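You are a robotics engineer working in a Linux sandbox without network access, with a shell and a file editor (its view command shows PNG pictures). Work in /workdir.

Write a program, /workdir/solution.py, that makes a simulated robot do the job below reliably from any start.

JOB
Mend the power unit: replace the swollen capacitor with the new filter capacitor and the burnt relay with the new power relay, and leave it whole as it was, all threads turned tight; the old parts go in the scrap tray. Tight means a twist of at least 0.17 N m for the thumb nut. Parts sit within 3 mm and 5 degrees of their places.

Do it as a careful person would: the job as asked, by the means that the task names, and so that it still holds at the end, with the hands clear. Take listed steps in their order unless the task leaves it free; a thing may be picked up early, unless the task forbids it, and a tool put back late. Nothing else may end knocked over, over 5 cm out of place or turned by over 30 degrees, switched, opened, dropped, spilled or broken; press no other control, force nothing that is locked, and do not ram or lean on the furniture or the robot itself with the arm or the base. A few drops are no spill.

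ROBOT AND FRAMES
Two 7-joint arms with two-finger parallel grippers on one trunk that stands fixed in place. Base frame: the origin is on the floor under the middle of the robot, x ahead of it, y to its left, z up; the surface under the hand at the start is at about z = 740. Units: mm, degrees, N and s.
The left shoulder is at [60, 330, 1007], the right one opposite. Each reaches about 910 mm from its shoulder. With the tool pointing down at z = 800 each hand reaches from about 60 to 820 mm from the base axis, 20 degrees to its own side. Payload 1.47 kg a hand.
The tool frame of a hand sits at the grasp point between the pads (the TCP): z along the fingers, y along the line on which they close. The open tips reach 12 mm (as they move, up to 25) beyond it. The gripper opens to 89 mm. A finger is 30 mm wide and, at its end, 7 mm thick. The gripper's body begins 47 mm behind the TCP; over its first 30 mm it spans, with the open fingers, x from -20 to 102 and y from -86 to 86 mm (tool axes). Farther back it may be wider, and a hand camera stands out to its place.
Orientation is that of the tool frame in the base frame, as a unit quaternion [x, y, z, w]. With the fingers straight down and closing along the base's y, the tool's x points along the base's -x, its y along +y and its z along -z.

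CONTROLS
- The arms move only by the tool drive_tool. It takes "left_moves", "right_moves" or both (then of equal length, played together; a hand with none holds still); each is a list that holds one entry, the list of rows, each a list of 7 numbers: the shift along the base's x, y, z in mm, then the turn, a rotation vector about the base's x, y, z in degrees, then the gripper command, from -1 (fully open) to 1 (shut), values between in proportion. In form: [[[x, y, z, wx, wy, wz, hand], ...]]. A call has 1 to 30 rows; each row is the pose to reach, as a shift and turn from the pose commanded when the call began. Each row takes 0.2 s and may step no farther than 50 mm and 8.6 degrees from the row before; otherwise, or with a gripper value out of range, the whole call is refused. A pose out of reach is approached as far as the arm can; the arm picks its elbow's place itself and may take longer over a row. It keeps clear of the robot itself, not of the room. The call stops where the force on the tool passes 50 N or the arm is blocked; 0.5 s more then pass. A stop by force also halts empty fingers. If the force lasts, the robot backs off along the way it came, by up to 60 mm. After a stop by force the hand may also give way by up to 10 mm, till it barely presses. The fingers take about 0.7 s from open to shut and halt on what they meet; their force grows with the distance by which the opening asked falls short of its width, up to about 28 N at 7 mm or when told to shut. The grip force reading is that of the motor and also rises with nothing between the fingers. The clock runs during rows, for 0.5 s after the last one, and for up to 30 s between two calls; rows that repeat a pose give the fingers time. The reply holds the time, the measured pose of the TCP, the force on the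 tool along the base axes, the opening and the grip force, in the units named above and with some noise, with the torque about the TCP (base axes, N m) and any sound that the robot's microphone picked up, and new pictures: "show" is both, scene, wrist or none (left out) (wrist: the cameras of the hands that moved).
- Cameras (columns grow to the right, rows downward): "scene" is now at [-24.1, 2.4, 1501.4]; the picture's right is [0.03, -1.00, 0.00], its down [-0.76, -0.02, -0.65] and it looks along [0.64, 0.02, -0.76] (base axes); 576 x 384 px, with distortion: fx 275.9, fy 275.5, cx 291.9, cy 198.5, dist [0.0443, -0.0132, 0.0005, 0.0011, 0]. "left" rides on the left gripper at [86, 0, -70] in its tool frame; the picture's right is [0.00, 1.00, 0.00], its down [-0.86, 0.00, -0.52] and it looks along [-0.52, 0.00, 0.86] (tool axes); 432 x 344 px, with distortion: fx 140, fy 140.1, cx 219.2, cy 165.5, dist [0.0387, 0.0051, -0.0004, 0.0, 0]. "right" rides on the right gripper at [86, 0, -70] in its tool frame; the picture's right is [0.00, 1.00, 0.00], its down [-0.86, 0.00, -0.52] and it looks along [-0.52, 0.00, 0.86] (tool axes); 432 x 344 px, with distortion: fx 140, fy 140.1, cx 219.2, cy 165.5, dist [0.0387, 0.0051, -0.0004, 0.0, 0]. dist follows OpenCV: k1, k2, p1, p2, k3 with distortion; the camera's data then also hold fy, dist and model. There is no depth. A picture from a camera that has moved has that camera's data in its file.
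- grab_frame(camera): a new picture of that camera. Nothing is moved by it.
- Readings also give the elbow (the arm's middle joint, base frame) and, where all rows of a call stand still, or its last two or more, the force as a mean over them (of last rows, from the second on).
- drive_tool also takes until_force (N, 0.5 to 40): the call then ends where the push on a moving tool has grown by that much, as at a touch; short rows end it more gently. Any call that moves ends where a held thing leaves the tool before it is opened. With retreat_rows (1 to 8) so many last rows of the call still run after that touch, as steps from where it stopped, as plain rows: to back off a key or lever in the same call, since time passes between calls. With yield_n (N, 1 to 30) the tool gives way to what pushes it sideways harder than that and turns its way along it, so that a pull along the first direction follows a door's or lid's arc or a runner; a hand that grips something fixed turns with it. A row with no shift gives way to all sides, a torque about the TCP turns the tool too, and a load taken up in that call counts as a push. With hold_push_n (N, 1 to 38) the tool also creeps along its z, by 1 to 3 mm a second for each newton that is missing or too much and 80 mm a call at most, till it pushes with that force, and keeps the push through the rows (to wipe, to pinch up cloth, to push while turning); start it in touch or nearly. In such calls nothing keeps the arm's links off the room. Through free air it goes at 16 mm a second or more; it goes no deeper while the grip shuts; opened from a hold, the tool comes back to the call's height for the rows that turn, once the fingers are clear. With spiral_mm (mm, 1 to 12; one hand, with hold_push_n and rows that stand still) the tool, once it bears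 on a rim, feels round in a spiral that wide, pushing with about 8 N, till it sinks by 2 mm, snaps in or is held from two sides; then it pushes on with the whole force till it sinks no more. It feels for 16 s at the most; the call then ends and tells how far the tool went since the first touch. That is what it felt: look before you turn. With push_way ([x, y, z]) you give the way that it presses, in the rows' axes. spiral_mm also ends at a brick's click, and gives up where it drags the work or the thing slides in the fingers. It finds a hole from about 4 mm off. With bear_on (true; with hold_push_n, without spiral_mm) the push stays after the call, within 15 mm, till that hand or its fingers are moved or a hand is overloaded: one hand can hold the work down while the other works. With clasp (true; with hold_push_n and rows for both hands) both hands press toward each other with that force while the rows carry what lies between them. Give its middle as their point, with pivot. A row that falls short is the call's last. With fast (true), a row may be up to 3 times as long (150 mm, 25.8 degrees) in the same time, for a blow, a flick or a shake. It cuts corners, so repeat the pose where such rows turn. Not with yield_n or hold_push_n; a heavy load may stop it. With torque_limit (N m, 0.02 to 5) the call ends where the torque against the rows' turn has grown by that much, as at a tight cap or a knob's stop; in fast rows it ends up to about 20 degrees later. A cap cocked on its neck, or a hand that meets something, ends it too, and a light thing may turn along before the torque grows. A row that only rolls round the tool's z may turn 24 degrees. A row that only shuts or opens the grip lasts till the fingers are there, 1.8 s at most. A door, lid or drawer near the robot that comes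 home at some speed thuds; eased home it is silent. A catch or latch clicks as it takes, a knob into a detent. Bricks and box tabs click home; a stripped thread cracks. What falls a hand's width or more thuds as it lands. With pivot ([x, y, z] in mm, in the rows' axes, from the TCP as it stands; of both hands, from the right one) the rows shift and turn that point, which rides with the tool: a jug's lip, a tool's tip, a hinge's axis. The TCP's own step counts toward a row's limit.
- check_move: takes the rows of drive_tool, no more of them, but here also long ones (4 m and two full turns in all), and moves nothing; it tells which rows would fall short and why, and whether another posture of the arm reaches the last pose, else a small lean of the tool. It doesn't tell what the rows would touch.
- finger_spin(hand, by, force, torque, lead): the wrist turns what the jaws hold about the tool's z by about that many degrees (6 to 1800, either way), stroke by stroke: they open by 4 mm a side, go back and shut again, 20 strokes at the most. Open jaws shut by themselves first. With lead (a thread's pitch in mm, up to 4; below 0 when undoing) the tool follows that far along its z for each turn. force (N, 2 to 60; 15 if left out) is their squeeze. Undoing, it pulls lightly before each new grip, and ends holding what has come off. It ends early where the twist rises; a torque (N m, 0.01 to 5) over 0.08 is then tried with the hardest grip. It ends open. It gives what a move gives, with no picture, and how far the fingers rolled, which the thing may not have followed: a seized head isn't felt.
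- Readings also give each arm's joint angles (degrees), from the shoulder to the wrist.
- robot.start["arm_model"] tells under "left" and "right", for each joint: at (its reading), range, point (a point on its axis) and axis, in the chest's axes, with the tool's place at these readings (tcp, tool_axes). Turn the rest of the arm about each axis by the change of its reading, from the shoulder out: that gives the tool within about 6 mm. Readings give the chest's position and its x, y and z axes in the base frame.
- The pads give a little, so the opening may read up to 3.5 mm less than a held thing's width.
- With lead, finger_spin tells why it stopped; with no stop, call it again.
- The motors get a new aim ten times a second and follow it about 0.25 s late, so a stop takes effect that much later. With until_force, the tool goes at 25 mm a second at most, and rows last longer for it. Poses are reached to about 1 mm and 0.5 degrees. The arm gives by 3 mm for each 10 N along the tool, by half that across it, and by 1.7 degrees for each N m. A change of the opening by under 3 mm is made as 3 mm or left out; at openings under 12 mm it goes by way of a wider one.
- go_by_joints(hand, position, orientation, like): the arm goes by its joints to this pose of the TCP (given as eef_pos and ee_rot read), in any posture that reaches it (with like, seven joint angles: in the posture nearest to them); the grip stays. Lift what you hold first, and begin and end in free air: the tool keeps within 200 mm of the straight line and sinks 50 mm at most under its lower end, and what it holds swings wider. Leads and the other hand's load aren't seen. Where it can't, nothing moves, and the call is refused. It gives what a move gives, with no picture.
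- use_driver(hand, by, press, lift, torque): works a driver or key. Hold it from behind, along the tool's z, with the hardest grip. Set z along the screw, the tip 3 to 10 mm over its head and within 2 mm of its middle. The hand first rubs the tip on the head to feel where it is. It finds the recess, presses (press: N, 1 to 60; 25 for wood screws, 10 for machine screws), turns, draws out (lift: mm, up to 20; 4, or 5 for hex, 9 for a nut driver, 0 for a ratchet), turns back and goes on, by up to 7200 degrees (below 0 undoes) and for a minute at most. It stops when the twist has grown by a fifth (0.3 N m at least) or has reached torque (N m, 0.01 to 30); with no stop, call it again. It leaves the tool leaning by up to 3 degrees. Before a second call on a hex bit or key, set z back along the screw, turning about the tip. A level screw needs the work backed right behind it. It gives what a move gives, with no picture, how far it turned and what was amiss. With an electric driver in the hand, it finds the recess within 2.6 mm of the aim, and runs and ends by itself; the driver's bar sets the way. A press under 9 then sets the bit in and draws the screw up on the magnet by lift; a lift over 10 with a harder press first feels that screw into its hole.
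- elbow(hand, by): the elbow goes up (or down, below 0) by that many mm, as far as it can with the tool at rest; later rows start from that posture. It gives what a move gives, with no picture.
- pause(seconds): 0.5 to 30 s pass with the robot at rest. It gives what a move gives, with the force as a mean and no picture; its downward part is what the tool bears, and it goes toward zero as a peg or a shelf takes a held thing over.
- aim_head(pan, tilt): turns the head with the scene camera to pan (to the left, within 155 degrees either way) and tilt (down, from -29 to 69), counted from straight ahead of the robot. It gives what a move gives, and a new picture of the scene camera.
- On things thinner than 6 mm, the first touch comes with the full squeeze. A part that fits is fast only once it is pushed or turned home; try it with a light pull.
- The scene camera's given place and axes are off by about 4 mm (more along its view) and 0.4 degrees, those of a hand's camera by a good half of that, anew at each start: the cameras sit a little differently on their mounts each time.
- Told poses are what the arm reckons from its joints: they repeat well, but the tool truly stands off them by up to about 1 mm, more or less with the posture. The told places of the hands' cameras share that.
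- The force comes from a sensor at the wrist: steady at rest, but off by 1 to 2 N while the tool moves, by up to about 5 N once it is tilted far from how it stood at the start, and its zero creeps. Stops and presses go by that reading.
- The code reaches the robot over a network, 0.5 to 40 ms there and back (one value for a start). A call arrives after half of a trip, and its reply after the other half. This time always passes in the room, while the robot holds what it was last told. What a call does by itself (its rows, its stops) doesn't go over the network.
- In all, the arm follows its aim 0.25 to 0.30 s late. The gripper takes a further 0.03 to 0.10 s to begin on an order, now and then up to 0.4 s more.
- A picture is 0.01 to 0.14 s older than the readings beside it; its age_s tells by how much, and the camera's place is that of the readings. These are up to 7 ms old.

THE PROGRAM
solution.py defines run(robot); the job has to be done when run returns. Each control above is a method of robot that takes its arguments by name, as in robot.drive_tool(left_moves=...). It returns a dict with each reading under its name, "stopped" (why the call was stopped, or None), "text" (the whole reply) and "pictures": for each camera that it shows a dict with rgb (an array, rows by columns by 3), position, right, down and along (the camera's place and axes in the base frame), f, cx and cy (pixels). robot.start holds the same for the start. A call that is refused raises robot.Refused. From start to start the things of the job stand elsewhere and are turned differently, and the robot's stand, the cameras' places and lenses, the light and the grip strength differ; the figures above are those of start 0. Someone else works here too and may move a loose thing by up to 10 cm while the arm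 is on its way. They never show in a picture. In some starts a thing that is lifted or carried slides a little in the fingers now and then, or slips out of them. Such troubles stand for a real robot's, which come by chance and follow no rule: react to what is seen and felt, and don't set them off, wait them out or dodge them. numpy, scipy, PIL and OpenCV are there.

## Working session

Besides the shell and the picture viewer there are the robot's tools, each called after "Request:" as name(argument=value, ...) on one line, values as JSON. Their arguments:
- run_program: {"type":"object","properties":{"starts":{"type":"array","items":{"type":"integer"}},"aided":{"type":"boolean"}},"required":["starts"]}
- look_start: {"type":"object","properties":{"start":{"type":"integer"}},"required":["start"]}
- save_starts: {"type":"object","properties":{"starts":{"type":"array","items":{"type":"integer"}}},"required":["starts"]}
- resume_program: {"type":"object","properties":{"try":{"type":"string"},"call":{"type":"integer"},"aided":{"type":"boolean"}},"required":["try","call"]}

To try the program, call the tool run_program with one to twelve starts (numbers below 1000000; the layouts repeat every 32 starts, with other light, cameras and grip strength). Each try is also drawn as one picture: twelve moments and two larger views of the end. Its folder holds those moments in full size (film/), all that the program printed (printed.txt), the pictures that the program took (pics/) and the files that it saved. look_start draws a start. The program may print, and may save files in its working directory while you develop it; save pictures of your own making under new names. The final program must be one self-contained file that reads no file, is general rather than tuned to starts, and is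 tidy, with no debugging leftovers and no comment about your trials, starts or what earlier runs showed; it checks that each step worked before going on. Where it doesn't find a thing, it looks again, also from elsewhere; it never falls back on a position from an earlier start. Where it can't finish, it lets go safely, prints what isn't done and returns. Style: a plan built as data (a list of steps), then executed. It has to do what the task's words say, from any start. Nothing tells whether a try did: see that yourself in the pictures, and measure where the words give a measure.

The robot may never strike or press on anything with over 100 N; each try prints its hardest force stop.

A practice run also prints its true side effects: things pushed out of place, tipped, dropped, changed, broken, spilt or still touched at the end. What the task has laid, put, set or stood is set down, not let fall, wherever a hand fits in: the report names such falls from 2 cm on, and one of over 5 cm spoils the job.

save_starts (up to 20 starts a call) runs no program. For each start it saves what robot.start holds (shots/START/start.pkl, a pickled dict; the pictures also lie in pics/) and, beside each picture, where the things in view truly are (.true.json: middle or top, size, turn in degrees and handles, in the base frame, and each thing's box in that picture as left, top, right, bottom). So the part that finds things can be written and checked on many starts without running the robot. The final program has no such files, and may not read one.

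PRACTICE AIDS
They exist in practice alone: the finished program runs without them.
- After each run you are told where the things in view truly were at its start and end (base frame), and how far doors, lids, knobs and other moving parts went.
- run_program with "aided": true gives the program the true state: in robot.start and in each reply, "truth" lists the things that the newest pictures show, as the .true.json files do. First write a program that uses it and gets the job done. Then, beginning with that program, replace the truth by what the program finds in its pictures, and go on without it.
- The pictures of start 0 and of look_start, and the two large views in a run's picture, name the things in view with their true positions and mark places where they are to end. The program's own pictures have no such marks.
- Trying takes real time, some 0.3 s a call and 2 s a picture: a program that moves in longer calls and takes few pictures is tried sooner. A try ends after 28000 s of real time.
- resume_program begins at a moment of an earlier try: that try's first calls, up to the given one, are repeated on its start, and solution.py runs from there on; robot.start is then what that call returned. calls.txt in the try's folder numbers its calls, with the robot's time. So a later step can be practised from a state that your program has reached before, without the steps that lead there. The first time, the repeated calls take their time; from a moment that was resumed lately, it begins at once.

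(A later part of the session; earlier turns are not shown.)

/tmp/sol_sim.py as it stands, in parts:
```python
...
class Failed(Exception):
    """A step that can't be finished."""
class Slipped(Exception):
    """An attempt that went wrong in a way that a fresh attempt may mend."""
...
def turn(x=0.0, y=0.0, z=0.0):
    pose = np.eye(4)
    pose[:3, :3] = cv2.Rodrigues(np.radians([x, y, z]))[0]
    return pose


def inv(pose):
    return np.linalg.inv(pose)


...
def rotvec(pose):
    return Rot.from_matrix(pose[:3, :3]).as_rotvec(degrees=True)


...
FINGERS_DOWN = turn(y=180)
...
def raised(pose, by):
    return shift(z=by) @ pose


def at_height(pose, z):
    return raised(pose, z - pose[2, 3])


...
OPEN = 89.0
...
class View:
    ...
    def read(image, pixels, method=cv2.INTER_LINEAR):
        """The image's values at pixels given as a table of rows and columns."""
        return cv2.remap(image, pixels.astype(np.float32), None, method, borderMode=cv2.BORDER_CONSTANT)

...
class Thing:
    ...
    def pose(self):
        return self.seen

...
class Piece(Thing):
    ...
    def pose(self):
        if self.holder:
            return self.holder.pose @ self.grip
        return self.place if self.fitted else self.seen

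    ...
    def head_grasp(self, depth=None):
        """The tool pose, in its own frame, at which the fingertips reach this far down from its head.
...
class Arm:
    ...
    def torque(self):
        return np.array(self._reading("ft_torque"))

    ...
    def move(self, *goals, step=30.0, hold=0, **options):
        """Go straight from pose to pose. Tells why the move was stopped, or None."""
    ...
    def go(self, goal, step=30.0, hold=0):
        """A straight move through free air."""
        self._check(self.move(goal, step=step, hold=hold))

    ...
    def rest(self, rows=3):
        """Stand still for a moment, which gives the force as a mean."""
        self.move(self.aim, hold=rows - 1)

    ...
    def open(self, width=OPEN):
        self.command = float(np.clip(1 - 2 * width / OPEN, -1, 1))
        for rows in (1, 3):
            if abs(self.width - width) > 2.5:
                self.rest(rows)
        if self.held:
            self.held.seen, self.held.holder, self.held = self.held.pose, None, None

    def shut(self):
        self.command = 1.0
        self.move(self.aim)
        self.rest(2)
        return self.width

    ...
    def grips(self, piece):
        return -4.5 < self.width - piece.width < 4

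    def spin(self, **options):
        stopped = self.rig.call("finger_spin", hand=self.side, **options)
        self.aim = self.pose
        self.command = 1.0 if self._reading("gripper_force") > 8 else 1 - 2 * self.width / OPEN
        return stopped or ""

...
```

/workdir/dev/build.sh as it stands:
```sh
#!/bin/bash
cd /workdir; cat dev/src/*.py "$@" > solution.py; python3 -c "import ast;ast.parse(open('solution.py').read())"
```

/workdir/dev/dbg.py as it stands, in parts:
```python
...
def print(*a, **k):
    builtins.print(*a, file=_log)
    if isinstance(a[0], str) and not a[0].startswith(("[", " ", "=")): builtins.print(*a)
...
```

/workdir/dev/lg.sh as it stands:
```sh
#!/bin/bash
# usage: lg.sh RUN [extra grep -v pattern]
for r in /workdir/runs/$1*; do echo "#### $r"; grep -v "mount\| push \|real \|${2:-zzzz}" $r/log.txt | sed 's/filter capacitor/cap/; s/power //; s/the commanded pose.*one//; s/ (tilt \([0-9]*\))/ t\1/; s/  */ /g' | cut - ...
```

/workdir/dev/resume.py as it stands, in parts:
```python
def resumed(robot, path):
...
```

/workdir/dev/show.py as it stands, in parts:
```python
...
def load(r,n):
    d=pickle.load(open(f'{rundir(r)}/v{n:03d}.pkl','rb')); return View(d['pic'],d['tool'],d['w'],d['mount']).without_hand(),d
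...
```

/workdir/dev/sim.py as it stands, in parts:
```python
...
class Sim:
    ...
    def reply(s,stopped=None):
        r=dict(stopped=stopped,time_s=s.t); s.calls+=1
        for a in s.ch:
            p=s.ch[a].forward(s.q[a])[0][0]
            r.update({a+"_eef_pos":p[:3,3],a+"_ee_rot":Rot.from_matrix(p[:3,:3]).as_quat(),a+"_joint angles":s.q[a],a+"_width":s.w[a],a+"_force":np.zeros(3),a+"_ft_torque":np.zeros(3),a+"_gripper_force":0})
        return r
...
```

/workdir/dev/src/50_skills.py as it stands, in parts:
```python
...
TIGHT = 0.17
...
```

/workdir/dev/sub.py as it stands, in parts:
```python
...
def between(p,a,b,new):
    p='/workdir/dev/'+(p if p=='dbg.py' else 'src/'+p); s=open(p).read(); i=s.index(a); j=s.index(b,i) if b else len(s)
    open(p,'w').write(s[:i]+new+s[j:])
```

```bash
cd /workdir; dev/lg.sh 033_start123 | sed -n '/== screw/,$p' | cut -c1-230 | head -120
```

```text
== screw the thumb nut tight [354 688s]
[359 692s] v37 spot thumb nut at [474.3 84.6 747. ] yaw -212.3 tilt 0 [1.78, 1.75, 1.75] 0.3s
[363 695s] v38 spot thumb nut at [474.4 84.6 747. ] yaw -212.2 tilt 0 [1.68, 1.67, 1.67] 0.3s
[367 701s] shut left 22.1 grip 27.2 [-0.2 0.3 0.2]
 pick left ('use', array([-0. , -0. , -2.2]))
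[371 708s] v39 held thumb nut moved [-0.3 0. 0.2] [-0. 0.3 -0. ] ERR
[371 708s] v39 spot unit at [613.6 79.9 785.2] yaw -91.0 tilt 0 [1.18, 1.18, 1.17] 0.4s
 [375 715s] touch [0. 5. 0.] xyh [0.7 5. 7.5] rot [ 0.2 -0. -0.3] F [-0.7 0.5 3.1] T [10. 20. 0.] []
 [378 719s] touch [0. 0. 0.] xyh [ 0.3 -0.2 6. ] rot [ 0.3 -0. -0.2] F [-1.9 0.5 3.6] T [90. 30. 0.] []
[379 787s] finger_spin {'fingers rolled': 1090.0, 'strokes': 7} None z 853.1 w 32.6
[380 874s] finger_spin {'fingers rolled': 1039.0, 'strokes': 9} the twist at the wrist rose to the torque asked for z 847.9 w 32.6
[382 876s] shut left 22.1 grip 27.7 [-0.5 0.3 0.8]
 tight test None [-40. -30. 20.] [ -90. -130. 120.]
[385 956s] finger_spin {'fingers rolled': 363.0, 'strokes': 9} None z 848.0 w 33.7
[386 1028s] finger_spin {'fingers rolled': 297.0, 'strokes': 10} None z 848.2 w 32.6
[387 1063s] finger_spin {'fingers rolled': 240.0, 'strokes': 5} the twist at the wrist rose to the torque asked for z 847.9 w 32.6
[389 1065s] shut left 22.1 grip 28.0 [-1.1 0.3 1. ]
 tight test None [-140. -90. 70.] [ -20. -180. 90.]
[392 1094s] finger_spin {'fingers rolled': 68.0, 'strokes': 4} the twist at the wrist rose to the torque asked for z 847.8 w 33.3
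[394 1096s] shut left 22.4 grip 27.8 [-1.3 0.1 1.2]
 tight test None [120. -60. 60.] [ -40. -170. 60.]
[397 1132s] finger_spin {'fingers rolled': 90.0, 'strokes': 4} the twist at the wrist rose to the torque asked for z 847.7 w 32.6
[399 1133s] shut left 22.1 grip 27.6 [-1. 0.1 0.9]
 tight test None [ 0. -150. 70.] [ -60. -170. 150.]
[402 1210s] finger_spin {'fingers rolled': 891.0, 'strokes': 9} None z 848.8 w 33.7
screw the thumb nut tight: the thumb nut doesn't come tight
[408 1216s] v40 spot unit at [613.1 79. 785.1] yaw -91.4 tilt 0 [1.35, 1.35, 1.34] 0.5s
[413 1222s] shut left 22.4 grip 28.5 [-1.1 0.2 1.2]
[414 1277s] finger_spin {'fingers rolled': -313.0, 'strokes': 8} it turns too hard, or the strokes slip, at about 0.40 N m z 851.2 w 34.3
[415 1323s] finger_spin {'fingers rolled': -257.0, 'strokes': 6} it turns too hard, or the strokes slip, at about 0.40 N m z 851.5 w 34.3
[416 1389s] finger_spin {'fingers rolled': -635.0, 'strokes': 8} None z 852.3 w 34.3
[417 1455s] finger_spin {'fingers rolled': -771.0, 'strokes': 6} None z 853.2 w 34.0
[418 1522s] finger_spin {'fingers rolled': -302.0, 'strokes': 7} None z 853.5 w 32.6
[419 1586s] finger_spin {'fingers rolled': -960.0, 'strokes': 6} None z 854.6 w 32.6
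[420 1664s] finger_spin {'fingers rolled': -592.0, 'strokes': 8} it turns too hard, or the strokes slip, at about 0.37 N m z 855.2 w 33.3
[421 1736s] finger_spin {'fingers rolled': -891.0, 'strokes': 7} None z 856.6 w 34.0
screw the thumb nut tight: the thumb nut doesn't come off
[429 1749s] v41 spot unit at [612.6 79. 784.7] yaw -91.6 tilt 0 [1.32, 1.32, 1.32] 0.5s
[434 1755s] shut left 22.1 grip 28.2 [-0.4 0.5 1.5]
[435 1833s] finger_spin {'fingers rolled': -672.0, 'strokes': 10} it turns too hard, or the strokes slip, at about 0.36 N m z 851.1 w 34.0
[436 1908s] finger_spin {'fingers rolled': -298.0, 'strokes': 9} None z 851.3 w 32.6
[437 1952s] finger_spin {'fingers rolled': -245.0, 'strokes': 6} it turns too hard, or the strokes slip, at about 0.46 N m z 850.8 w 33.3
[438 2019s] finger_spin {'fingers rolled': -572.0, 'strokes': 7} None z 851.3 w 34.3
[439 2101s] finger_spin {'fingers rolled': -533.0, 'strokes': 9} None z 851.2 w 34.0
[440 2143s] finger_spin {'fingers rolled': -196.0, 'strokes': 6} it turns too hard, or the strokes slip, at about 0.45 N m z 851.0 w 33.3
[441 2214s] finger_spin {'fingers rolled': -851.0, 'strokes': 7} None z 852.0 w 34.3
[442 2279s] finger_spin {'fingers rolled': -721.0, 'strokes': 6} None z 853.4 w 34.3
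screw the thumb nut tight: the thumb nut doesn't come off
[450 2292s] v42 spot unit at [612.6 78.7 785. ] yaw -91.6 tilt 0 [1.33, 1.32, 1.32] 0.6s
[455 2298s] shut left 22.1 grip 27.7 [-0.5 0.1 2.2]
[456 2364s] finger_spin {'fingers rolled': -609.0, 'strokes': 8} None z 850.4 w 32.6
[457 2437s] finger_spin {'fingers rolled': -687.0, 'strokes': 7} None z 850.8 w 32.6
[458 2500s] finger_spin {'fingers rolled': -294.0, 'strokes': 9} it turns too hard, or the strokes slip, at about 0.46 N m z 851.2 w 33.3
[459 2568s] finger_spin {'fingers rolled': -691.0, 'strokes': 8} None z 851.8 w 34.3
[460 2638s] finger_spin {'fingers rolled': -505.0, 'strokes': 8} None z 851.7 w 34.0
[461 2705s] finger_spin {'fingers rolled': -699.0, 'strokes': 6} None z 852.0 w 33.3
[462 2769s] finger_spin {'fingers rolled': -479.0, 'strokes': 8} None z 852.4 w 34.0
[463 2853s] finger_spin {'fingers rolled': -663.0, 'strokes': 10} it turns too hard, or the strokes slip, at about 0.37 N m z 852.6 w 33.3
screw the thumb nut tight: the thumb nut doesn't come off
[470 2863s] v43 spot unit at [612.6 78.6 784.8] yaw -91.7 tilt 0 [1.32, 1.32, 1.32] 0.5s
[475 2869s] shut left 22.4 grip 27.7 [-0.2 -0.4 1.7]
[476 2927s] finger_spin {'fingers rolled': -493.0, 'strokes': 8} it turns too hard, or the strokes slip, at about 0.38 N m z 850.2 w 34.3
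[477 3000s] finger_spin {'fingers rolled': -891.0, 'strokes': 7} None z 851.1 w 34.0
[478 3070s] finger_spin {'fingers rolled': -242.0, 'strokes': 8} it turns too hard, or the strokes slip, at about 0.36 N m z 851.1 w 33.3
[479 3143s] finger_spin {'fingers rolled': -981.0, 'strokes': 7} None z 853.1 w 34.0
[480 3193s] finger_spin {'fingers rolled': -184.0, 'strokes': 6} it turns too hard, or the strokes slip, at about 0.34 N m z 853.3 w 33.3
[481 3275s] finger_spin {'fingers rolled': -479.0, 'strokes': 10} None z 853.3 w 34.0
[482 3349s] finger_spin {'fingers rolled': -632.0, 'strokes': 9} None z 853.8 w 34.0
[483 3421s] finger_spin {'fingers rolled': -881.0, 'strokes': 7} None z 856.6 w 34.0
screw the thumb nut tight: the thumb nut doesn't come off
[491 3433s] v44 spot unit at [612.3 78.6 785. ] yaw -91.8 tilt 0 [1.32, 1.32, 1.31] 0.5s
[496 3440s] shut left 22.1 grip 27.7 [-0.8 -1.5 1.2]
[497 3505s] finger_spin {'fingers rolled': -1030.0, 'strokes': 6} None z 853.6 w 34.0
[498 3535s] finger_spin {'fingers rolled': -370.0, 'strokes': 3} it has come off its thread and is still held z 859.6 w 22.1
 carried in 3 calls: least x over edge 221, top 112
[505 3555s] v45 held thumb nut moved [-0.4 -0. -1.5] [ 0. 1. -0.] ERR
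[505 3555s] v45 spot unit at [612.1 78.6 785.2] yaw -91.7 tilt 0 [1.04, 1.04, 1.04] 0.5s
 [509 3561s] touch [0. 5. 0.] xyh [0.5 5. 6.5] rot [ 0.1 0.4 -0.1] F [-0.8 0.6 2.5] T [-40. -50. 0.] []
 [512 3565s] touch [0. 0. 0.] xyh [-0.2 -0. 4.8] rot [ 0.3 0.4 -0.1] F [-0.5 0.5 2.5] T [ 60. 0. -10.] []
[513 3635s] finger_spin {'fingers rolled': 1110.0, 'strokes': 7} None z 851.1 w 32.6
[514 3703s] finger_spin {'fingers rolled': 1070.0, 'strokes': 7} None z 847.9 w 32.6
[515 3740s] finger_spin {'fingers rolled': 203.0, 'strokes': 4} the twist at the wrist rose to the torque asked for z 847.9 w 32.6
[517 3742s] shut left 22.1 grip 27.5 [-0.5 -1.4 1.4]
== take the hands clear [520 3745s]
The unit is mended.
```

```bash
cd /workdir; for s in 112 121; do dev/lg.sh 033_start$s | sed -n '/== put the guard back/,$p' | cut -c1-200; done; ls runs/033_start123 | grep -v pkl
```

```text
== put the guard back [287 556s]
[294 566s] v24 spot guard at [520.8 279.5 768.3] yaw -180.2 tilt 0 [1.74, 1.74, 1.74] 1.5s
[302 576s] v25 spot guard at [520.8 280. 768. ] yaw -180.1 tilt 0 [1.21, 1.21, 1.21] 1.4s
[306 583s] shut left 55.9 grip 28.0 [-0.5 -0.6 0.6]
 pick left ('use', array([ -0. , 0.2, -90.1]))
 carried in 3 calls: least x over edge 210, top 127
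[312 603s] v26 held guard moved [-0.2 -0. 0.9] [-0. 0.2 -0. ] ERR
[312 603s] v26 spot unit at [662.8 79.4 785.6] yaw -91.0 tilt 0 [1.24, 1.22, 1.19] 0.4s
[316 606s] v27 held guard moved [-0.1 0. 0.1] [-0. -0. 0.] ERR
 [320 613s] touch [0. 5. 0.] xyh [0.4 4.7 8.5] rot [-0.2 -0. 0. ] F [-0.5 0.6 4. ] T [-10. -30. -10.] []
 [323 617s] touch [0. 0. 0.] xyh [ 0.7 -0.6 -1. ] rot [ 0. -0. 0.] F [-0.5 0.2 3.9] T [ 0. -100. 0.] []
 [323 617s] let go xyh [ 0.7 -0.6 -1. ] rot [ 0. -0. 0.] F [-0.5 0.2 3.9] T [ 0. -100. 0.] []
== screw the thumb nut tight [326 621s]
[330 626s] v28 spot thumb nut at [489.7 10.6 746.6] yaw -26.2 tilt 0 [1.74, 1.61, 1.61] 0.3s
[334 629s] v29 spot thumb nut at [489.2 10.5 746.6] yaw -26.2 tilt 0 [1.79, 1.78, 1.77] 0.3s
[338 635s] shut left 22.1 grip 27.7 [-0.3 -1.7 1.3]
 pick left ('use', array([-0. , 0.1, 3.8]))
[342 642s] v30 held thumb nut moved [-0.4 0. -0. ] [-0. 0.8 -0. ] ERR
[342 642s] v30 spot unit at [663.1 80.1 785.4] yaw -91.1 tilt 0 [1.11, 1.11, 1.1] 0.4s
 [346 648s] touch [0. 5. 0.] xyh [0.2 4.7 6.9] rot [-0.3 -0. 0.1] F [-1.3 0.7 4.1] T [ 10. 10. -10.] []
 [349 652s] touch [0. 0. 0.] xyh [-0.3 -0.9 5.3] rot [-0.3 0.1 0.1] F [-1.3 -1.7 4.2] T [-20. 40. -10.] []
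[350 720s] finger_spin {'fingers rolled': 1100.0, 'strokes': 7} None z 850.8 w 34.1
[351 795s] finger_spin {'fingers rolled': 1040.0, 'strokes': 8} the twist at the wrist rose to the torque asked for z 848.3 w 33.6
[353 797s] shut left 22.1 grip 27.7 [-0.4 -0.7 -0.1]
== take the hands clear [356 800s]
The unit is mended.
== put the guard back [289 604s]
[299 622s] v26 spot guard at [510. 85.1 767.2] yaw -179.9 tilt 0 [1.74, 1.74, 1.74] 1.4s
[305 633s] v27 spot guard at [509.8 85.2 767.2] yaw -179.9 tilt 0 [1.61, 1.61, 1.61] 1.3s
[309 640s] shut left 56.1 grip 27.6 [-0. -0.3 1.6]
 pick left ('use', array([ -0. , 0.1, -89.9]))
 carried in 3 calls: least x over edge 126, top 127
[315 660s] v28 held guard moved [-0.2 -0. 0.3] [ 0. -0.3 -0.1] ERR
[315 660s] v28 spot unit at [663.4 78.4 784.7] yaw -91.0 tilt 0 [1.16, 1.16, 1.16] 0.4s
[319 664s] v29 held guard moved [-0.1 -0. -0.1] [ 0. 0.2 -0. ] ERR
 [323 670s] touch [0. 5. 0.] xyh [0.5 4.8 8.5] rot [-0. -0.2 0.1] F [-0.2 -0.2 3.3] T [ 10. -40. -10.] []
 [326 675s] touch [0. 0. 0.] xyh [ 0.4 -0.2 -0.9] rot [-0. -0.2 -0. ] F [-0.4 0.2 3. ] T [-20. 60. -30.] []
 [326 675s] let go xyh [ 0.4 -0.2 -0.9] rot [-0. -0.2 -0. ] F [-0.4 0.2 3. ] T [-20. 60. -30.] []
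== screw the thumb nut tight [329 678s]
[333 682s] v30 spot thumb nut at [523.7 -35.5 747.3] yaw 87.6 tilt 0 [1.61, 1.59, 1.59] 0.3s
[337 685s] v31 spot thumb nut at [523.1 -35.2 747.3] yaw 87.8 tilt 0 [1.69, 1.68, 1.68] 0.3s
[341 691s] shut left 22.5 grip 28.2 [-0.5 -0.2 0.6]
 pick left ('use', array([-0.1, 0.2, -2.2]))
[345 698s] v32 held thumb nut moved [ 0.2 -0. 0.7] [-0. -0. -0.] ERR
[345 698s] v32 spot unit at [663.6 78.6 784.2] yaw -90.9 tilt 0 [1.07, 1.07, 1.07] 0.4s
 [349 704s] touch [0. 5. 0.] xyh [0.4 5.2 8.1] rot [ 0. -0.3 -0.2] F [0.1 0.4 2.7] T [20. 80. 10.] []
 [352 708s] touch [0. 0. 0.] xyh [-0.1 0.2 6.1] rot [ 0. -0.2 -0.2] F [-1. 0.9 2.8] T [30. 50. 20.] []
[353 778s] finger_spin {'fingers rolled': 1100.0, 'strokes': 7} None z 850.8 w 33.6
[354 862s] finger_spin {'fingers rolled': 1036.0, 'strokes': 9} the twist at the wrist rose to the torque asked for z 848.2 w 32.7
[356 864s] shut left 21.6 grip 27.8 [-0.2 0. 1.4]
== take the hands clear [359 872s]
The unit is mended.
calls.txt
film
film.png
log.txt
pics
printed.txt
solution.py
```

```bash
cd /workdir; grep -H "tight test" runs/*/log.txt | cut -c1-220; for s in 112 123 121; do dev/lg.sh 033_start$s | sed -n '/== take the thumb/,/== take the guard/p' | grep -i "spin\|shut" | cut -c1-200; done; tail -12 runs/033_start112/calls.txt | cut -c1-400
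```

```text
runs/030_start4/log.txt:   tight test stopped in row 3 (left hand): the torque grew by the amount  [ -20. -120.   40.] [110. -60. -10.]
runs/033_start112/log.txt:   tight test stopped in row 3 (left hand): the torque grew by the amount  [-20. -70.  80.] [ 20. -30.   0.]
runs/033_start121/log.txt:   tight test stopped in row 15 (left hand): the torque grew by the amount [-70. -40. -30.] [-20. -20. -50.]
runs/033_start123/log.txt:   tight test None [-40. -30.  20.] [ -90. -130.  120.]
runs/033_start123/log.txt:   tight test None [-140.  -90.   70.] [ -20. -180.   90.]
runs/033_start123/log.txt:   tight test None [120. -60.  60.] [ -40. -170.   60.]
runs/033_start123/log.txt:   tight test None [   0. -150.   70.] [ -60. -170.  150.]
runs/033_start123/log.txt:   tight test stopped in row 3 (left hand): the torque grew by the amount  [ 230. -180.   30.] [ 210. -160.  -30.]
[22 34s] shut left 22.3 grip 28.3 [ 0.9 -2.4 -0.2]
[23 99s] finger_spin {'fingers rolled': -1030.0, 'strokes': 6} None z 852.7 w 34.3
[24 171s] finger_spin {'fingers rolled': -910.0, 'strokes': 6} None z 853.6 w 34.1
[25 201s] finger_spin {'fingers rolled': -360.0, 'strokes': 3} it has come off its thread and is still held z 859.4 w 22.3
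[23 37s] shut left 22.4 grip 28.8 [-0.4 0.6 1.6]
[24 102s] finger_spin {'fingers rolled': -1030.0, 'strokes': 6} None z 854.3 w 34.3
[25 174s] finger_spin {'fingers rolled': -920.0, 'strokes': 6} None z 857.4 w 34.0
[26 204s] finger_spin {'fingers rolled': -350.0, 'strokes': 3} it has come off its thread and is still held z 863.9 w 22.1
[21 34s] shut left 22.5 grip 28.1 [ 0.3 -0.4 0.1]
[22 99s] finger_spin {'fingers rolled': -1030.0, 'strokes': 6} None z 853.3 w 34.5
[23 171s] finger_spin {'fingers rolled': -910.0, 'strokes': 6} None z 855.9 w 34.5
[24 201s] finger_spin {'fingers rolled': -360.0, 'strokes': 3} it has come off its thread and is still held z 862.3 w 22.5
351 794.9 s finger_spin
352 795.8 s drive_tool
353 796.8 s drive_tool
354 797.8 s drive_tool
355 798.8 s drive_tool
356 800.1 s drive_tool
357 801.2 s drive_tool
358 803.1 s go_by_joints
359 804.8 s go_by_joints
360 806.5 s go_by_joints
361 808.7 s go_by_joints
362 810.9 s go_by_joints
```

```bash
cd /workdir; sed -n '378,403p' runs/033_start123/calls.txt | cut -c1-200; python3 - <<'E'
import pickle,glob
for f in sorted(glob.glob('/workdir/runs/031_start9/v0*.pkl'))[-3:]:
    d=pickle.load(open(f,'rb')); print(d['truth'].get('thumb nut'))
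E
```

```text
378 718.8 s drive_tool
379 787.3 s finger_spin
380 873.8 s finger_spin
381 875.0 s drive_tool
382 876.0 s drive_tool
383 881.5 s drive_tool
384 882.5 s drive_tool
385 955.8 s finger_spin
386 1028.5 s finger_spin
387 1062.6 s finger_spin
388 1063.6 s drive_tool
389 1064.6 s drive_tool
390 1068.5 s drive_tool
391 1069.5 s drive_tool
392 1093.5 s finger_spin
393 1094.5 s drive_tool
394 1095.5 s drive_tool
395 1099.4 s drive_tool
396 1100.4 s drive_tool
397 1131.5 s finger_spin
398 1132.4 s drive_tool
399 1133.4 s drive_tool
400 1138.5 s drive_tool
401 1139.5 s drive_tool
402 1210.0 s finger_spin
403 1211.0 s drive_tool
{'name': 'thumb nut', 'centre': [525.0, 30.0, 746.0], 'size': [22.0, 22.0, 13.0], 'yaw': -131.0, 'tilt': 0, 'foot_top_z': [740.0, 753.0]}
{'name': 'thumb nut', 'centre': [525.0, 30.0, 746.0], 'size': [22.0, 22.0, 13.0], 'yaw': -131.0, 'tilt': 0, 'foot_top_z': [740.0, 753.0]}
{'name': 'thumb nut', 'centre': [663.0, 80.0, 850.0], 'size': [22.0, 22.0, 13.0], 'yaw': -130.0, 'tilt': 1, 'foot_top_z': [844.0, 857.0]}
```

```bash
cd /workdir; cat > dev/x4.py <<'E'

def pick(robot, path):
    rig = resumed(robot, path); rig.reply = robot.start
    for a in (rig.left, rig.right): a.aim = a.pose
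    return rig
def nuty(rig, what=""):
    rep = rig.robot.grab_frame(camera="left"); T = {t["name"]: t for t in rep["truth"]}
    print("   N", what, [(T[k]["centre"], T[k]["yaw"], T[k]["tilt"]) for k in ("thumb nut", "power unit") if k in T])
def rd(arm, what): print("  ", what, "z %.1f w %.1f" % (arm.pose[2, 3], arm.width), "F", arm.force, "T", 1000 * arm.torque, "xy", arm.pose[:2, 3], "rot", rotvec(arm.pose @ inv(FINGERS_DOWN)))
def _run(robot):
    rig = pick(robot, "033_start123/v039.pkl"); arm = rig.left
    print("  ", robot.start["text"][:1500])
    arm.command = 1 - 2 * arm.width / OPEN; nuty(rig); arm.rest(); rd(arm, "open"); arm.shut(); rd(arm, "shut"); nuty(rig)
    print("  ", rig.reply["text"][:1500])
    start = arm.aim
    for a in np.arange(1.0, 41, 2):
        arm.move(start @ turn(z=a), hold=2); rd(arm, "turn %d" % a)
        if a % 8 == 7: nuty(rig)
    arm.open(38); rd(arm, "open"); nuty(rig)
    arm.go(raised(start, 3)); arm.shut(); rd(arm, "shut higher"); start = arm.aim
    for a in np.arange(1.0, 41, 2):
        arm.move(start @ turn(z=a), hold=2); rd(arm, "turn %d" % a)
        if a % 8 == 7: nuty(rig)
E
dev/build.sh dev/dbg.py dev/resume.py dev/x4.py
```

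```text
(no output)
```

Request:
resume_program(try="033_start123", call=380, aided=true)

```text
start 123: the program ran to its end; ended at 929 s after 60 calls; force stops 0; side effects: psu nut is still touched; picture: runs/034_start123/film.png
truly, at the start (base frame, mm): vented guard middle [615.0, 32.0, 795.0], turned -90.0 degrees; filter capacitor middle [731.0, 74.0, 755.0], turned -150.0 degrees; power relay middle [600.0, 275.0, 758.0], turned -56.0 degrees; thumb nut middle [615.0, 32.0, 829.0], turned -90.0 degrees; burnt relay middle [584.0, 32.0, 788.0], turned -90.0 degrees; psu scrap top [538.0, -91.0, 744.0], turned 2.0 degrees; scrap tray middle [538.0, -91.0, 751.0], turned 2.0 degrees; spares holder middle [585.0, 304.0, 747.0], turned -86.0 degrees; power unit middle [615.0, 80.0, 785.0], turned -90.0 degrees; microfibre cloth middle [573.0, -512.0, 853.0], its own corners [[480.0, -415.0, 853.0], [474.0, -600.0, 853.0], [660.0, -607.0, 853.0], [666.0, -422.0, 853.0]], 100% lying open
truly, at the end (base frame, mm): vented guard middle [612.0, 30.0, 795.0], turned -91.0 degrees; power relay middle [581.0, 31.0, 788.0], turned -91.0 degrees; thumb nut middle [612.0, 31.0, 829.0], turned -157.0 degrees; swollen capacitor middle [575.0, -104.0, 759.0], turned -90.0 degrees; burnt relay middle [504.0, -91.0, 763.0], turned -88.0 degrees; psu scrap top [538.0, -91.0, 744.0], turned 2.0 degrees; power unit middle [613.0, 79.0, 785.0], turned -91.0 degrees; scrap tray middle [538.0, -91.0, 751.0], turned 2.0 degrees; spares holder middle [585.0, 304.0, 747.0], turned -86.0 degrees; leaflet middle [895.0, 151.0, 873.0], turned -96.0 degrees; microfibre cloth middle [573.0, -512.0, 853.0], its own corners [[480.0, -415.0, 853.0], [474.0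, -600.0, 853.0], [660.0, -607.0, 853.0], [666.0, -422.0, 853.0]], 100% lying open
```

```bash
cd /workdir; cut -c1-220 runs/034*/log.txt
```

```text
   time_s: 873.8
left_eef_pos: [612.7, 31.4, 847.9]
left_ee_rot: [-0.587, 0.81, 0.006, 0.0]
left_force: [-0.5, 0.4, 0.3]
left_mean force: [-0.55, 0.53, 0.44]
left_ft_torque: [-0.07, -0.06, 0.01]
left_width: 32.6
left_gripper_force: 0.1
left_joint angles: [13.2, 39.7, 20.7, 82.8, -15.3, 60.8, -70.8]
left_elbow: [275.0, 260.1, 1201.0]
right_eef_pos: [389.9, -267.8, 1060.3]
right_ee_rot: [0.0, 1.0, -0.001, -0.001]
right_force: [0.0, -0.3, -0.2]
right_mean force: [0.08, -0.34, -0.24]
right_ft_torque: [0.03, 0.01, 0.0]
right_width: 88.7
right_gripper_force: 0.0
right_joint angles: [56.8, -35.5, -33.9, 127.1, -19.1, 84.0, -149.7]
right_elbow: [10.9, -459.1, 1271.0]
chest position: [0.1, 0.0, 1006.9]
chest axes: [[1.0, 0.0, 0.0], [0.0, 1.0, 0.0], [0.0, 0.0, 1.0]]
head pan, tilt: [10.4, 51.3]
fingers rolled: 1039.0
strokes: 9
stopped: the twist at the wrist rose to the torque asked for
   N  [([612.0, 31.0, 829.0], -145.0, 0), ([613.0, 79.0, 785.0], -91.0, 0)]
   open z 847.9 w 32.6 F [-0.5  0.5  0.4] T [-80. -70.  10.] xy [612.6  31.4] rot [ 0.7  0.  71.9]
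[374 877s] shut left 22.1 grip 28.0 [-1.1  0.5  0.9]
   shut z 848.1 w 22.1 F [-1.1  0.5  0.9] T [-10. -30.  20.] xy [612.5  31.4] rot [ 0.7  0.  72. ]
   N  [([612.0, 31.0, 829.0], -145.0, 0), ([613.0, 79.0, 785.0], -91.0, 0)]
   time_s: 877.1
left_eef_pos: [612.5, 31.4, 848.1]
left_ee_rot: [-0.588, 0.809, 0.006, 0.0]
left_force: [-0.7, 0.1, 0.3]
left_mean force: [-1.14, 0.51, 0.91]
left_ft_torque: [-0.01, -0.03, 0.02]
left_width: 22.1
left_gripper_force: 28.0
left_joint angles: [13.2, 39.7, 20.7, 83.0, -15.3, 60.7, -70.8]
left_elbow: [275.0, 261.1, 1201.1]
right_eef_pos: [389.9, -267.8, 1060.3]
right_ee_rot: [0.0, 1.0, -0.001, -0.001]
right_force: [0.1, -0.4, -0.3]
right_mean force: [0.08, -0.34, -0.23]
right_ft_torque: [0.05, 0.01, 0.01]
right_width: 88.7
right_gripper_force: 0.1
right_joint angles: [56.8, -35.5, -33.9, 127.1, -19.1, 84.0, -149.7]
right_elbow: [10.9, -459.1, 1271.0]
left joints allow a turn about the tool's z of: [120.0, -270.0]
chest position: [0.1, 0.0, 1006.9]
chest axes: [[1.0, 0.0, 0.0], [0.0, 1.0, 0.0], [0.0, 0.0, 1.0]]
head pan, tilt: [10.4, 51.3]
   turn 1 z 848.0 w 22.1 F [-0.8  0.2  0.5] T [-50. -80. 210.] xy [612.5  31.4] rot [ 0.6 -0.1 71. ]
   turn 3 z 848.0 w 22.1 F [-0.7  0.2  0.5] T [-20. -80.  90.] xy [612.5  31.4] rot [ 0.5 -0.1 69.1]
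   turn 5 z 847.9 w 22.1 F [-1.1  0.5  0.7] T [ -90. -160.   90.] xy [612.6  31.5] rot [ 0.6  0.2 67. ]
   turn 7 z 847.9 w 22.4 F [-0.9  0.6  0.7] T [ -70. -120.   80.] xy [612.6  31.6] rot [ 0.6  0.1 65.1]
   N  [([612.0, 31.0, 829.0], -149.0, 0), ([613.0, 79.0, 785.0], -91.0, 0)]
   turn 9 z 847.9 w 22.4 F [-0.8  0.7  0.7] T [-160. -130.  110.] xy [612.6  31.6] rot [ 0.7 -0.1 62.9]
   turn 11 z 847.9 w 22.4 F [-0.6  1.2  0.6] T [-110.  -80.  100.] xy [612.7  31.9] rot [ 0.6 -0.2 61. ]
   turn 13 z 847.9 w 22.4 F [-0.1  1.   0.4] T [ 10. -60.  90.] xy [613.   31.6] rot [ 0.6  0.1 59. ]
   turn 15 z 847.9 w 22.4 F [-0.8  0.6  0.7] T [ -60. -150.   80.] xy [612.8  31.4] rot [ 0.6  0.  57. ]
   N  [([612.0, 31.0, 829.0], -151.0, 0), ([613.0, 79.0, 785.0], -91.0, 0)]
   turn 17 z 847.9 w 22.1 F [-0.7  0.6  0.7] T [ -70. -110.   80.] xy [612.9  31.6] rot [ 0.5  0.  54.8]
   turn 19 z 847.9 w 22.1 F [-0.6  0.3  0.6] T [ -20. -140.   60.] xy [612.9  31.6] rot [ 0.5 -0.1 53. ]
   turn 21 z 847.9 w 22.1 F [-0.9  1.1  0.6] T [ -80. -190.   60.] xy [613.1  31.7] rot [ 0.7  0.  50.8]
   turn 23 z 847.9 w 22.1 F [-1.4  3.   1. ] T [-110.  -90.   60.] xy [613.3  31.8] rot [ 0.7  0.  48.8]
   N  [([612.0, 31.0, 829.0], -151.0, 0), ([613.0, 79.0, 785.0], -91.0, 0)]
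   turn 25 z 847.9 w 21.8 F [0.7 2.9 0.5] T [-110.  -80.   80.] xy [613.4  32. ] rot [ 0.7 -0.1 47.2]
   turn 27 z 847.9 w 21.8 F [0.7 2.5 0.8] T [  20. -140.   90.] xy [613.3  32.3] rot [ 0.7  0.1 44.9]
   turn 29 z 847.9 w 21.8 F [0.9 2.5 0.4] T [-20. -90. 100.] xy [613.5  32.4] rot [ 0.7 -0.1 42.9]
   turn 31 z 847.9 w 21.8 F [0.9 2.6 0.6] T [ -30. -130.  100.] xy [613.5  32.4] rot [ 0.8  0.1 41. ]
   N  [([612.0, 31.0, 829.0], -152.0, 0), ([613.0, 79.0, 785.0], -91.0, 0)]
   turn 33 z 847.9 w 21.8 F [1.1 2.8 0.6] T [ -40. -160.   80.] xy [613.5  32.3] rot [ 0.8 -0.1 39.2]
   turn 35 z 847.9 w 21.8 F [1.1 2.8 0.6] T [ -40. -140.  110.] xy [613.5  32.2] rot [ 0.8  0.  37. ]
   turn 37 z 847.9 w 21.8 F [1.1 2.6 0.7] T [ -70. -140.  170.] xy [613.5  32.2] rot [ 0.8  0.  35.3]
   turn 39 z 847.9 w 22.1 F [1.  2.6 0.9] T [ -50. -110.  190.] xy [613.6  32.2] rot [ 0.8  0.1 33. ]
   N  [([612.0, 31.0, 829.0], -157.0, 0), ([613.0, 79.0, 785.0], -91.0, 0)]
   open z 847.8 w 37.7 F [-0.   1.   0.7] T [-30. -50.  10.] xy [613.  31.] rot [ 0.8  0.1 32.5]
   N  [([612.0, 31.0, 829.0], -157.0, 0), ([613.0, 79.0, 785.0], -91.0, 0)]
[398 905s] shut left 22.1 grip 28.1 [-2.1  1.1  2.1]
   shut higher z 851.8 w 22.1 F [-2.1  1.1  2.1] T [ 30.  20. -60.] xy [612.5  31.4] rot [ 0.9 -0.1 71.7]
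   turn 1 z 851.8 w 22.1 F [-1.4  0.7  2.9] T [-20. -20.  40.] xy [612.4  31.2] rot [ 0.9 -0.2 70.6]
   turn 3 z 851.8 w 21.8 F [-1.2  0.4  2.9] T [-30. -20.  60.] xy [612.3  31.2] rot [ 0.9 -0.2 68.9]
   turn 5 z 851.7 w 21.8 F [-1.3  0.4  3.2] T [ -40. -130.  160.] xy [612.3  31.2] rot [ 0.7 -0.2 67. ]
   turn 7 z 851.6 w 22.1 F [-1.3  0.   3.3] T [ -90. -150.  210.] xy [612.4  31.3] rot [ 0.7 -0.1 65.1]
   N  [([612.0, 31.0, 829.0], -157.0, 0), ([613.0, 79.0, 785.0], -91.0, 0)]
   turn 9 z 851.6 w 22.1 F [-1.1 -0.   3.2] T [ -40. -150.  250.] xy [612.4  31.4] rot [ 0.7 -0.1 63.5]
   turn 11 z 851.5 w 22.1 F [-0.8  0.3  3.2] T [ -30. -120.  220.] xy [612.5  31.5] rot [ 0.7 -0.2 61.2]
   turn 13 z 851.4 w 22.4 F [0.5 0.1 1.2] T [-60. -50. 170.] xy [612.6  31.6] rot [ 0.7  0.  58.9]
   turn 15 z 851.4 w 22.4 F [-0.5  0.3  0.9] T [-150. -200.  150.] xy [612.5  31.5] rot [ 0.7 -0.1 57.1]
   N  [([612.0, 31.0, 829.0], -157.0, 0), ([613.0, 79.0, 785.0], -91.0, 0)]
   turn 17 z 851.4 w 22.4 F [-0.5  0.6  0.6] T [-40. -70. 130.] xy [612.6  31.7] rot [ 0.7 -0.1 55.3]
   turn 19 z 851.4 w 22.4 F [-0.2  0.4  0.6] T [ -60. -140.   90.] xy [612.7  31.8] rot [ 0.7  0.  53.1]
   turn 21 z 851.3 w 22.4 F [-0.9  0.6  1. ] T [ 60. -30.  80.] xy [612.5  31.5] rot [ 0.6 -0.1 50.9]
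   turn 23 z 851.3 w 22.4 F [-1.2  0.3  0.8] T [  0. -30.  50.] xy [612.3  31.3] rot [ 0.6 -0.1 48.8]
   N  [([612.0, 31.0, 829.0], -157.0, 0), ([613.0, 79.0, 785.0], -91.0, 0)]
   turn 25 z 851.4 w 22.4 F [-0.4  0.3  0.8] T [  0. -50.  30.] xy [612.6  31.5] rot [ 0.7  0.2 46.8]
   turn 27 z 851.4 w 22.1 F [-0.8  0.4  0.6] T [-120. -170.   30.] xy [612.5  31.3] rot [ 0.7  0.2 44.7]
   turn 29 z 851.4 w 22.1 F [-0.6  0.6  0.8] T [ -30. -100.    0.] xy [612.6  31.5] rot [ 0.6  0.2 42.7]
   turn 31 z 851.4 w 22.1 F [-0.8  0.6  0.8] T [ -40. -100.   50.] xy [612.5  31.4] rot [ 0.6  0.2 40.7]
   N  [([612.0, 31.0, 829.0], -157.0, 0), ([613.0, 79.0, 785.0], -91.0, 0)]
   turn 33 z 851.4 w 21.8 F [-0.4  0.2  0.7] T [-40. -90.  80.] xy [612.5  31.4] rot [ 0.7  0.  38.7]
   turn 35 z 851.3 w 21.8 F [-0.4  0.3  0.7] T [ 20. -70. 120.] xy [612.7  31.6] rot [ 0.6  0.  37.1]
   turn 37 z 851.3 w 22.1 F [-0.6  0.3  0.8] T [ -80. -100.  190.] xy [612.8  31.6] rot [ 0.6  0.  35.2]
   turn 39 z 851.3 w 22.1 F [-0.6  0.3  1.1] T [ -90. -120.  250.] xy [612.9  31.6] rot [ 0.6  0.3 33.2]
   N  [([612.0, 31.0, 829.0], -157.0, 0), ([613.0, 79.0, 785.0], -91.0, 0)]
```

```bash
cd /workdir; python3 - <<'E'
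s=open('dev/x4.py').read(); s=s[:s.index('def _run')]
s+='''def yawn(rig):
    rep = rig.robot.grab_frame(camera="left"); T = {t["name"]: t for t in rep["truth"]}
    return int(T["thumb nut"]["yaw"])
def _run(robot):
    rig = pick(robot, "033_start123/v039.pkl"); arm = rig.left; nut = rig.pieces["thumb nut"]
    arm.command = 1 - 2 * arm.width / OPEN; nuty(rig); arm.rest(); rd(arm, "open")
    arm.spin(by=960, lead=1); rd(arm, "spun"); nuty(rig)
    start = at_height(arm.aim, 850.4); arm.open(34); arm.go(start); arm.rest(); rd(arm, "zero")
    for k in range(3):
        arm.shut(); rd(arm, "shut"); out = []
        for a in np.arange(2.0, 61, 2):
            arm.move(start @ turn(z=a), hold=0); out.append("%d" % (1000 * arm.torque[2]))
            if a % 4 == 0: out[-1] += "@%d" % yawn(rig)
        print("  ", " ".join(out)); arm.open(34); arm.go(start)
    zs = []
    for k in range(12): arm.rest(1); zs.append(arm.torque[2])
    print("  ", 1000 * np.array(zs))
'''
open('dev/x4.py','w').write(s)
E
dev/build.sh dev/dbg.py dev/resume.py dev/x4.py
```

```text
(no output)
```

Request:
resume_program(try="033_start123", call=379, aided=true)

```text
start 123: the program ran to its end; ended at 953 s after 165 calls; force stops 0; side effects: none; picture: runs/035_start123/film.png
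truly, at the start (base frame, mm): vented guard middle [615.0, 32.0, 795.0], turned -90.0 degrees; filter capacitor middle [731.0, 74.0, 755.0], turned -150.0 degrees; power relay middle [600.0, 275.0, 758.0], turned -56.0 degrees; thumb nut middle [615.0, 32.0, 829.0], turned -90.0 degrees; burnt relay middle [584.0, 32.0, 788.0], turned -90.0 degrees; psu scrap top [538.0, -91.0, 744.0], turned 2.0 degrees; scrap tray middle [538.0, -91.0, 751.0], turned 2.0 degrees; spares holder middle [585.0, 304.0, 747.0], turned -86.0 degrees; power unit middle [615.0, 80.0, 785.0], turned -90.0 degrees; microfibre cloth middle [573.0, -512.0, 853.0], its own corners [[480.0, -415.0, 853.0], [474.0, -600.0, 853.0], [660.0, -607.0, 853.0], [666.0, -422.0, 853.0]], 100% lying open
truly, at the end (base frame, mm): vented guard middle [612.0, 30.0, 795.0], turned -91.0 degrees; filter capacitor middle [643.0, 30.0, 791.0], turned -91.0 degrees; power relay middle [582.0, 31.0, 788.0], turned -91.0 degrees; thumb nut middle [612.0, 31.0, 829.0], turned -126.0 degrees; swollen capacitor middle [575.0, -104.0, 759.0], turned -90.0 degrees; burnt relay middle [504.0, -91.0, 763.0], turned -88.0 degrees; psu scrap top [538.0, -91.0, 744.0], turned 2.0 degrees; power unit middle [613.0, 79.0, 785.0], turned -91.0 degrees; scrap tray middle [538.0, -91.0, 751.0], turned 2.0 degrees; spares holder middle [585.0, 304.0, 747.0], turned -86.0 degrees; leaflet middle [895.0, 151.0, 873.0], turned -96.0 degrees; microfibre cloth middle [573.0, -512.0, 853.0], its own corners [[480.0, -415.0, 853.0], [474.0, -600.0, 853.0], [660.0, -607.0, 853.0], [666.0, -422.0, 853.0]], 100% lying open
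```

```bash
cd /workdir; cut -c1-260 runs/035*/log.txt
```

```text
   N  [([613.0, 31.0, 832.0], -116.0, 0), ([614.0, 79.0, 785.0], -91.0, 0)]
   open z 853.0 w 32.6 F [-0.2  0.4  0.3] T [-60. -30.   0.] xy [613.3  31.7] rot [  0.3   0.6 -11.4]
[373 856s] finger_spin {'fingers rolled': 960.0, 'strokes': 7} None z 849.6 w 32.6
   spun z 849.6 w 32.6 F [-0.6  0.6  0.6] T [-30. -80.  10.] xy [612.8  31.6] rot [  0.7   0.4 108.7]
   N  [([613.0, 31.0, 830.0], 4.0, 0), ([614.0, 79.0, 785.0], -91.0, 0)]
   zero z 850.8 w 32.6 F [-0.3  0.4  0.7] T [-50. -60.  20.] xy [612.8  31.3] rot [  0.7   0.4 108.7]
[377 860s] shut left 21.8 grip 28.0 [0.7 0.5 0.6]
   shut z 850.9 w 21.8 F [0.7 0.5 0.6] T [-60. -90.  10.] xy [613.1  31.4] rot [  0.7   0.3 108.7]
   30 20@0 30 20@-4 20 20@-8 20 40@-12 20 20@-16 40 20@-20 10 30@-24 30 10@-28 30 20@-32 20 20@-36 30 20@-40 20 30@-44 20 20@-48 30 20@-52 20 20@-56
[411 889s] shut left 21.8 grip 28.3 [-0.2  0.6  0.6]
   shut z 850.8 w 21.8 F [-0.2  0.6  0.6] T [-30. -90.  30.] xy [613.3  30.9] rot [  0.8   0.4 108.7]
   10 20@-60 10 30@-64 30 30@-68 20 20@-72 40 20@-76 20 30@-80 10 20@-84 30 20@-88 20 40@-92 30 30@-96 50 70@-100 60 80@-104 90 80@-108 80 100@-111 160 130@-115
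[445 917s] shut left 21.8 grip 28.2 [-0.6  0.2  0.5]
   shut z 851.1 w 21.8 F [-0.6  0.2  0.5] T [ -20. -110.   50.] xy [613.1  31.3] rot [  0.7   0.4 108.8]
   160 140@-118 170 220@-121 200 230@-124 220 200@-124 200 150@-125 160 120@-125 100 70@-125 60 50@-125 30 80@-125 100 190@-125 220 260@-125 210 220@-126 200 160@-126 160 120@-126 100 90@-126
   [10.  0.  0.  0.  0.  0.  0.  0. 10.  0. 10.  0.]
```

```bash
cd /workdir/dev; cat > /tmp/e.py <<'E'
from sub import *
between('50_skills.py','def tighten(arm, nut):',None,'''def bears_twist(arm, nut):
    """Turn the nut on slowly, and tell whether it comes to bear more than the twist that is asked for.

    The turn is a long one, since the fingers slip from corner to corner of the nut before they bite.
    """
    start, slack = arm.aim, arm.torque[2]
    arm.shut()
    limit = max(1.25 * TIGHT + slack - arm.torque[2], 0.05)
    stopped = arm.grips(nut) and arm.move(*[start @ turn(z=2.0 * row) for row in range(1, 25)], torque_limit=limit)
    arm.open(nut.width + 16)
    arm.go(start)
    return "torque grew" in str(stopped)


def tighten(arm, nut):
    """Run the nut down its thread, and make sure that it is down and tight."""
    if not any("twist" in arm.spin(by=1800, lead=1, torque=1.5 * TIGHT) for _ in range(6)):
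        raise Slipped("the thumb nut doesn't take its thread")
    if (arm.pose - nut.place @ nut.head_grasp())[2, 3] > 2:
        raise Slipped("the thumb nut jams before it is down")
    arm.go(raised(arm.aim, 1))
    if not any(bears_twist(arm, nut) for _ in range(5)):
        raise Failed("the fingers slip on it before it is tight")


''')
E
PYTHONPATH=. python3 /tmp/e.py; cd ..; python3 - <<'E'
s=open('dev/x4.py').read(); s=s[:s.index('def _run')]
s+='''def _run(robot):
    rig = pick(robot, "033_start123/v039.pkl"); arm = rig.left; nut = rig.pieces["thumb nut"]; nut.holder = arm.held = None; nut.fitted = True
    arm.command = 1 - 2 * arm.width / OPEN; nuty(rig); arm.rest(); rd(arm, "open")
    tighten(arm, nut); nuty(rig); start = arm.aim
    for k in range(8):
        arm.go(start @ turn(z=4 * k)); print("  ", bears_twist(arm, nut)); nuty(rig)
'''
open('dev/x4.py','w').write(s)
E
dev/build.sh dev/dbg.py dev/resume.py dev/x4.py
```

```text
(no output)
```

Request:
resume_program(try="033_start123", call=379, aided=true)

```text
start 123: the program ran to its end; ended at 955 s after 67 calls; force stops 0; side effects: none; picture: runs/036_start123/film.png
truly, at the start (base frame, mm): vented guard middle [615.0, 32.0, 795.0], turned -90.0 degrees; filter capacitor middle [731.0, 74.0, 755.0], turned -150.0 degrees; power relay middle [600.0, 275.0, 758.0], turned -56.0 degrees; thumb nut middle [615.0, 32.0, 829.0], turned -90.0 degrees; burnt relay middle [584.0, 32.0, 788.0], turned -90.0 degrees; psu scrap top [538.0, -91.0, 744.0], turned 2.0 degrees; scrap tray middle [538.0, -91.0, 751.0], turned 2.0 degrees; spares holder middle [585.0, 304.0, 747.0], turned -86.0 degrees; power unit middle [615.0, 80.0, 785.0], turned -90.0 degrees; microfibre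 cloth middle [573.0, -512.0, 853.0], its own corners [[480.0, -415.0, 853.0], [474.0, -600.0, 853.0], [660.0, -607.0, 853.0], [666.0, -422.0, 853.0]], 100% lying open
truly, at the end (base frame, mm): vented guard middle [612.0, 30.0, 795.0], turned -91.0 degrees; filter capacitor middle [643.0, 30.0, 791.0], turned -91.0 degrees; power relay middle [582.0, 31.0, 788.0], turned -91.0 degrees; thumb nut middle [612.0, 31.0, 829.0], turned -160.0 degrees; swollen capacitor middle [575.0, -104.0, 759.0], turned -90.0 degrees; burnt relay middle [504.0, -91.0, 763.0], turned -88.0 degrees; psu scrap top [538.0, -91.0, 744.0], turned 2.0 degrees; power unit middle [613.0, 79.0, 785.0], turned -91.0 degrees; scrap tray middle [538.0, -91.0, 751.0], turned 2.0 degrees; spares holder middle [585.0, 304.0, 747.0], turned -86.0 degrees; leaflet middle [895.0, 151.0, 873.0], turned -96.0 degrees; microfibre cloth middle [573.0, -512.0, 853.0], its own corners [[480.0, -415.0, 853.0], [474.0, -600.0, 853.0], [660.0, -607.0, 853.0], [666.0, -422.0, 853.0]], 100% lying open
```

```bash
cd /workdir; cut -c1-200 runs/036*/log.txt
```

```text
   N  [([613.0, 31.0, 832.0], -116.0, 0), ([614.0, 79.0, 785.0], -91.0, 0)]
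   open z 853.0 w 32.6 F [-0.2  0.4  0.3] T [-60. -30.   0.] xy [613.3  31.7] rot [  0.3   0.6 -11.4]
[373 858s] finger_spin {'fingers rolled': 1090.0, 'strokes': 7} None z 849.9 w 32.6
[374 894s] finger_spin {'fingers rolled': 310.0, 'strokes': 4} the twist at the wrist rose to the torque asked for z 848.0 w 33.7
[377 896s] shut left 22.1 grip 28.2 [-0.8  0.4  0.8]
   tight test stopped in row 2 (left hand): the torque grew by the amount  [ 10. -30.  60.] [ -70. -100.  -10.]
   N  [([612.0, 31.0, 829.0], -160.0, 0), ([613.0, 79.0, 785.0], -91.0, 0)]
[383 902s] shut left 22.1 grip 27.9 [-0.5  0.3  0.7]
   tight test stopped in row 2 (left hand): the torque grew by the amount  [-10. -10.  60.] [ -70. -120.   10.]
   True
   N  [([612.0, 31.0, 829.0], -160.0, 0), ([613.0, 79.0, 785.0], -91.0, 0)]
[389 907s] shut left 22.1 grip 28.2 [-0.7  0.3  0.8]
   tight test stopped in row 14 (left hand): the torque grew by the amount [-110. -130.   30.] [ -70. -110.  -40.]
   True
   N  [([612.0, 31.0, 829.0], -160.0, 0), ([613.0, 79.0, 785.0], -91.0, 0)]
[395 916s] shut left 22.4 grip 28.3 [-2.1  1.4  1.1]
   tight test stopped in row 11 (left hand): the torque grew by the amount [-50. -20.  30.] [-70. -70. -80.]
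   True
   N  [([612.0, 31.0, 829.0], -160.0, 0), ([613.0, 79.0, 785.0], -91.0, 0)]
[401 925s] shut left 22.4 grip 27.5 [-0.7  0.6  1.2]
   tight test stopped in row 9 (left hand): the torque grew by the amount  [-90. -80.   0.] [ -10. -130.  -30.]
   True
   N  [([612.0, 31.0, 829.0], -160.0, 0), ([613.0, 79.0, 785.0], -91.0, 0)]
[407 933s] shut left 22.4 grip 27.9 [-2.2  1.6  1. ]
   tight test stopped in row 8 (left hand): the torque grew by the amount  [ -50. -130.  -60.] [ -30. -110.  -10.]
   True
   N  [([612.0, 31.0, 829.0], -160.0, 0), ([613.0, 79.0, 785.0], -91.0, 0)]
[413 940s] shut left 22.1 grip 28.0 [-2.7  1.6  1.4]
   tight test stopped in row 6 (left hand): the torque grew by the amount  [-80. -70. -20.] [ -90. -110.  -20.]
   True
   N  [([612.0, 31.0, 829.0], -160.0, 0), ([613.0, 79.0, 785.0], -91.0, 0)]
[419 947s] shut left 21.8 grip 27.8 [-0.7 -0.2  1.1]
   tight test stopped in row 3 (left hand): the torque grew by the amount  [  0. -70. -10.] [-40. -90. -80.]
   True
   N  [([612.0, 31.0, 829.0], -160.0, 0), ([613.0, 79.0, 785.0], -91.0, 0)]
[425 953s] shut left 21.8 grip 27.6 [-0.1 -0.3  0.9]
   tight test stopped in row 2 (left hand): the torque grew by the amount  [ -90. -140.   70.] [ -60. -100.  -30.]
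   True
   N  [([612.0, 31.0, 829.0], -160.0, 0), ([613.0, 79.0, 785.0], -91.0, 0)]
```

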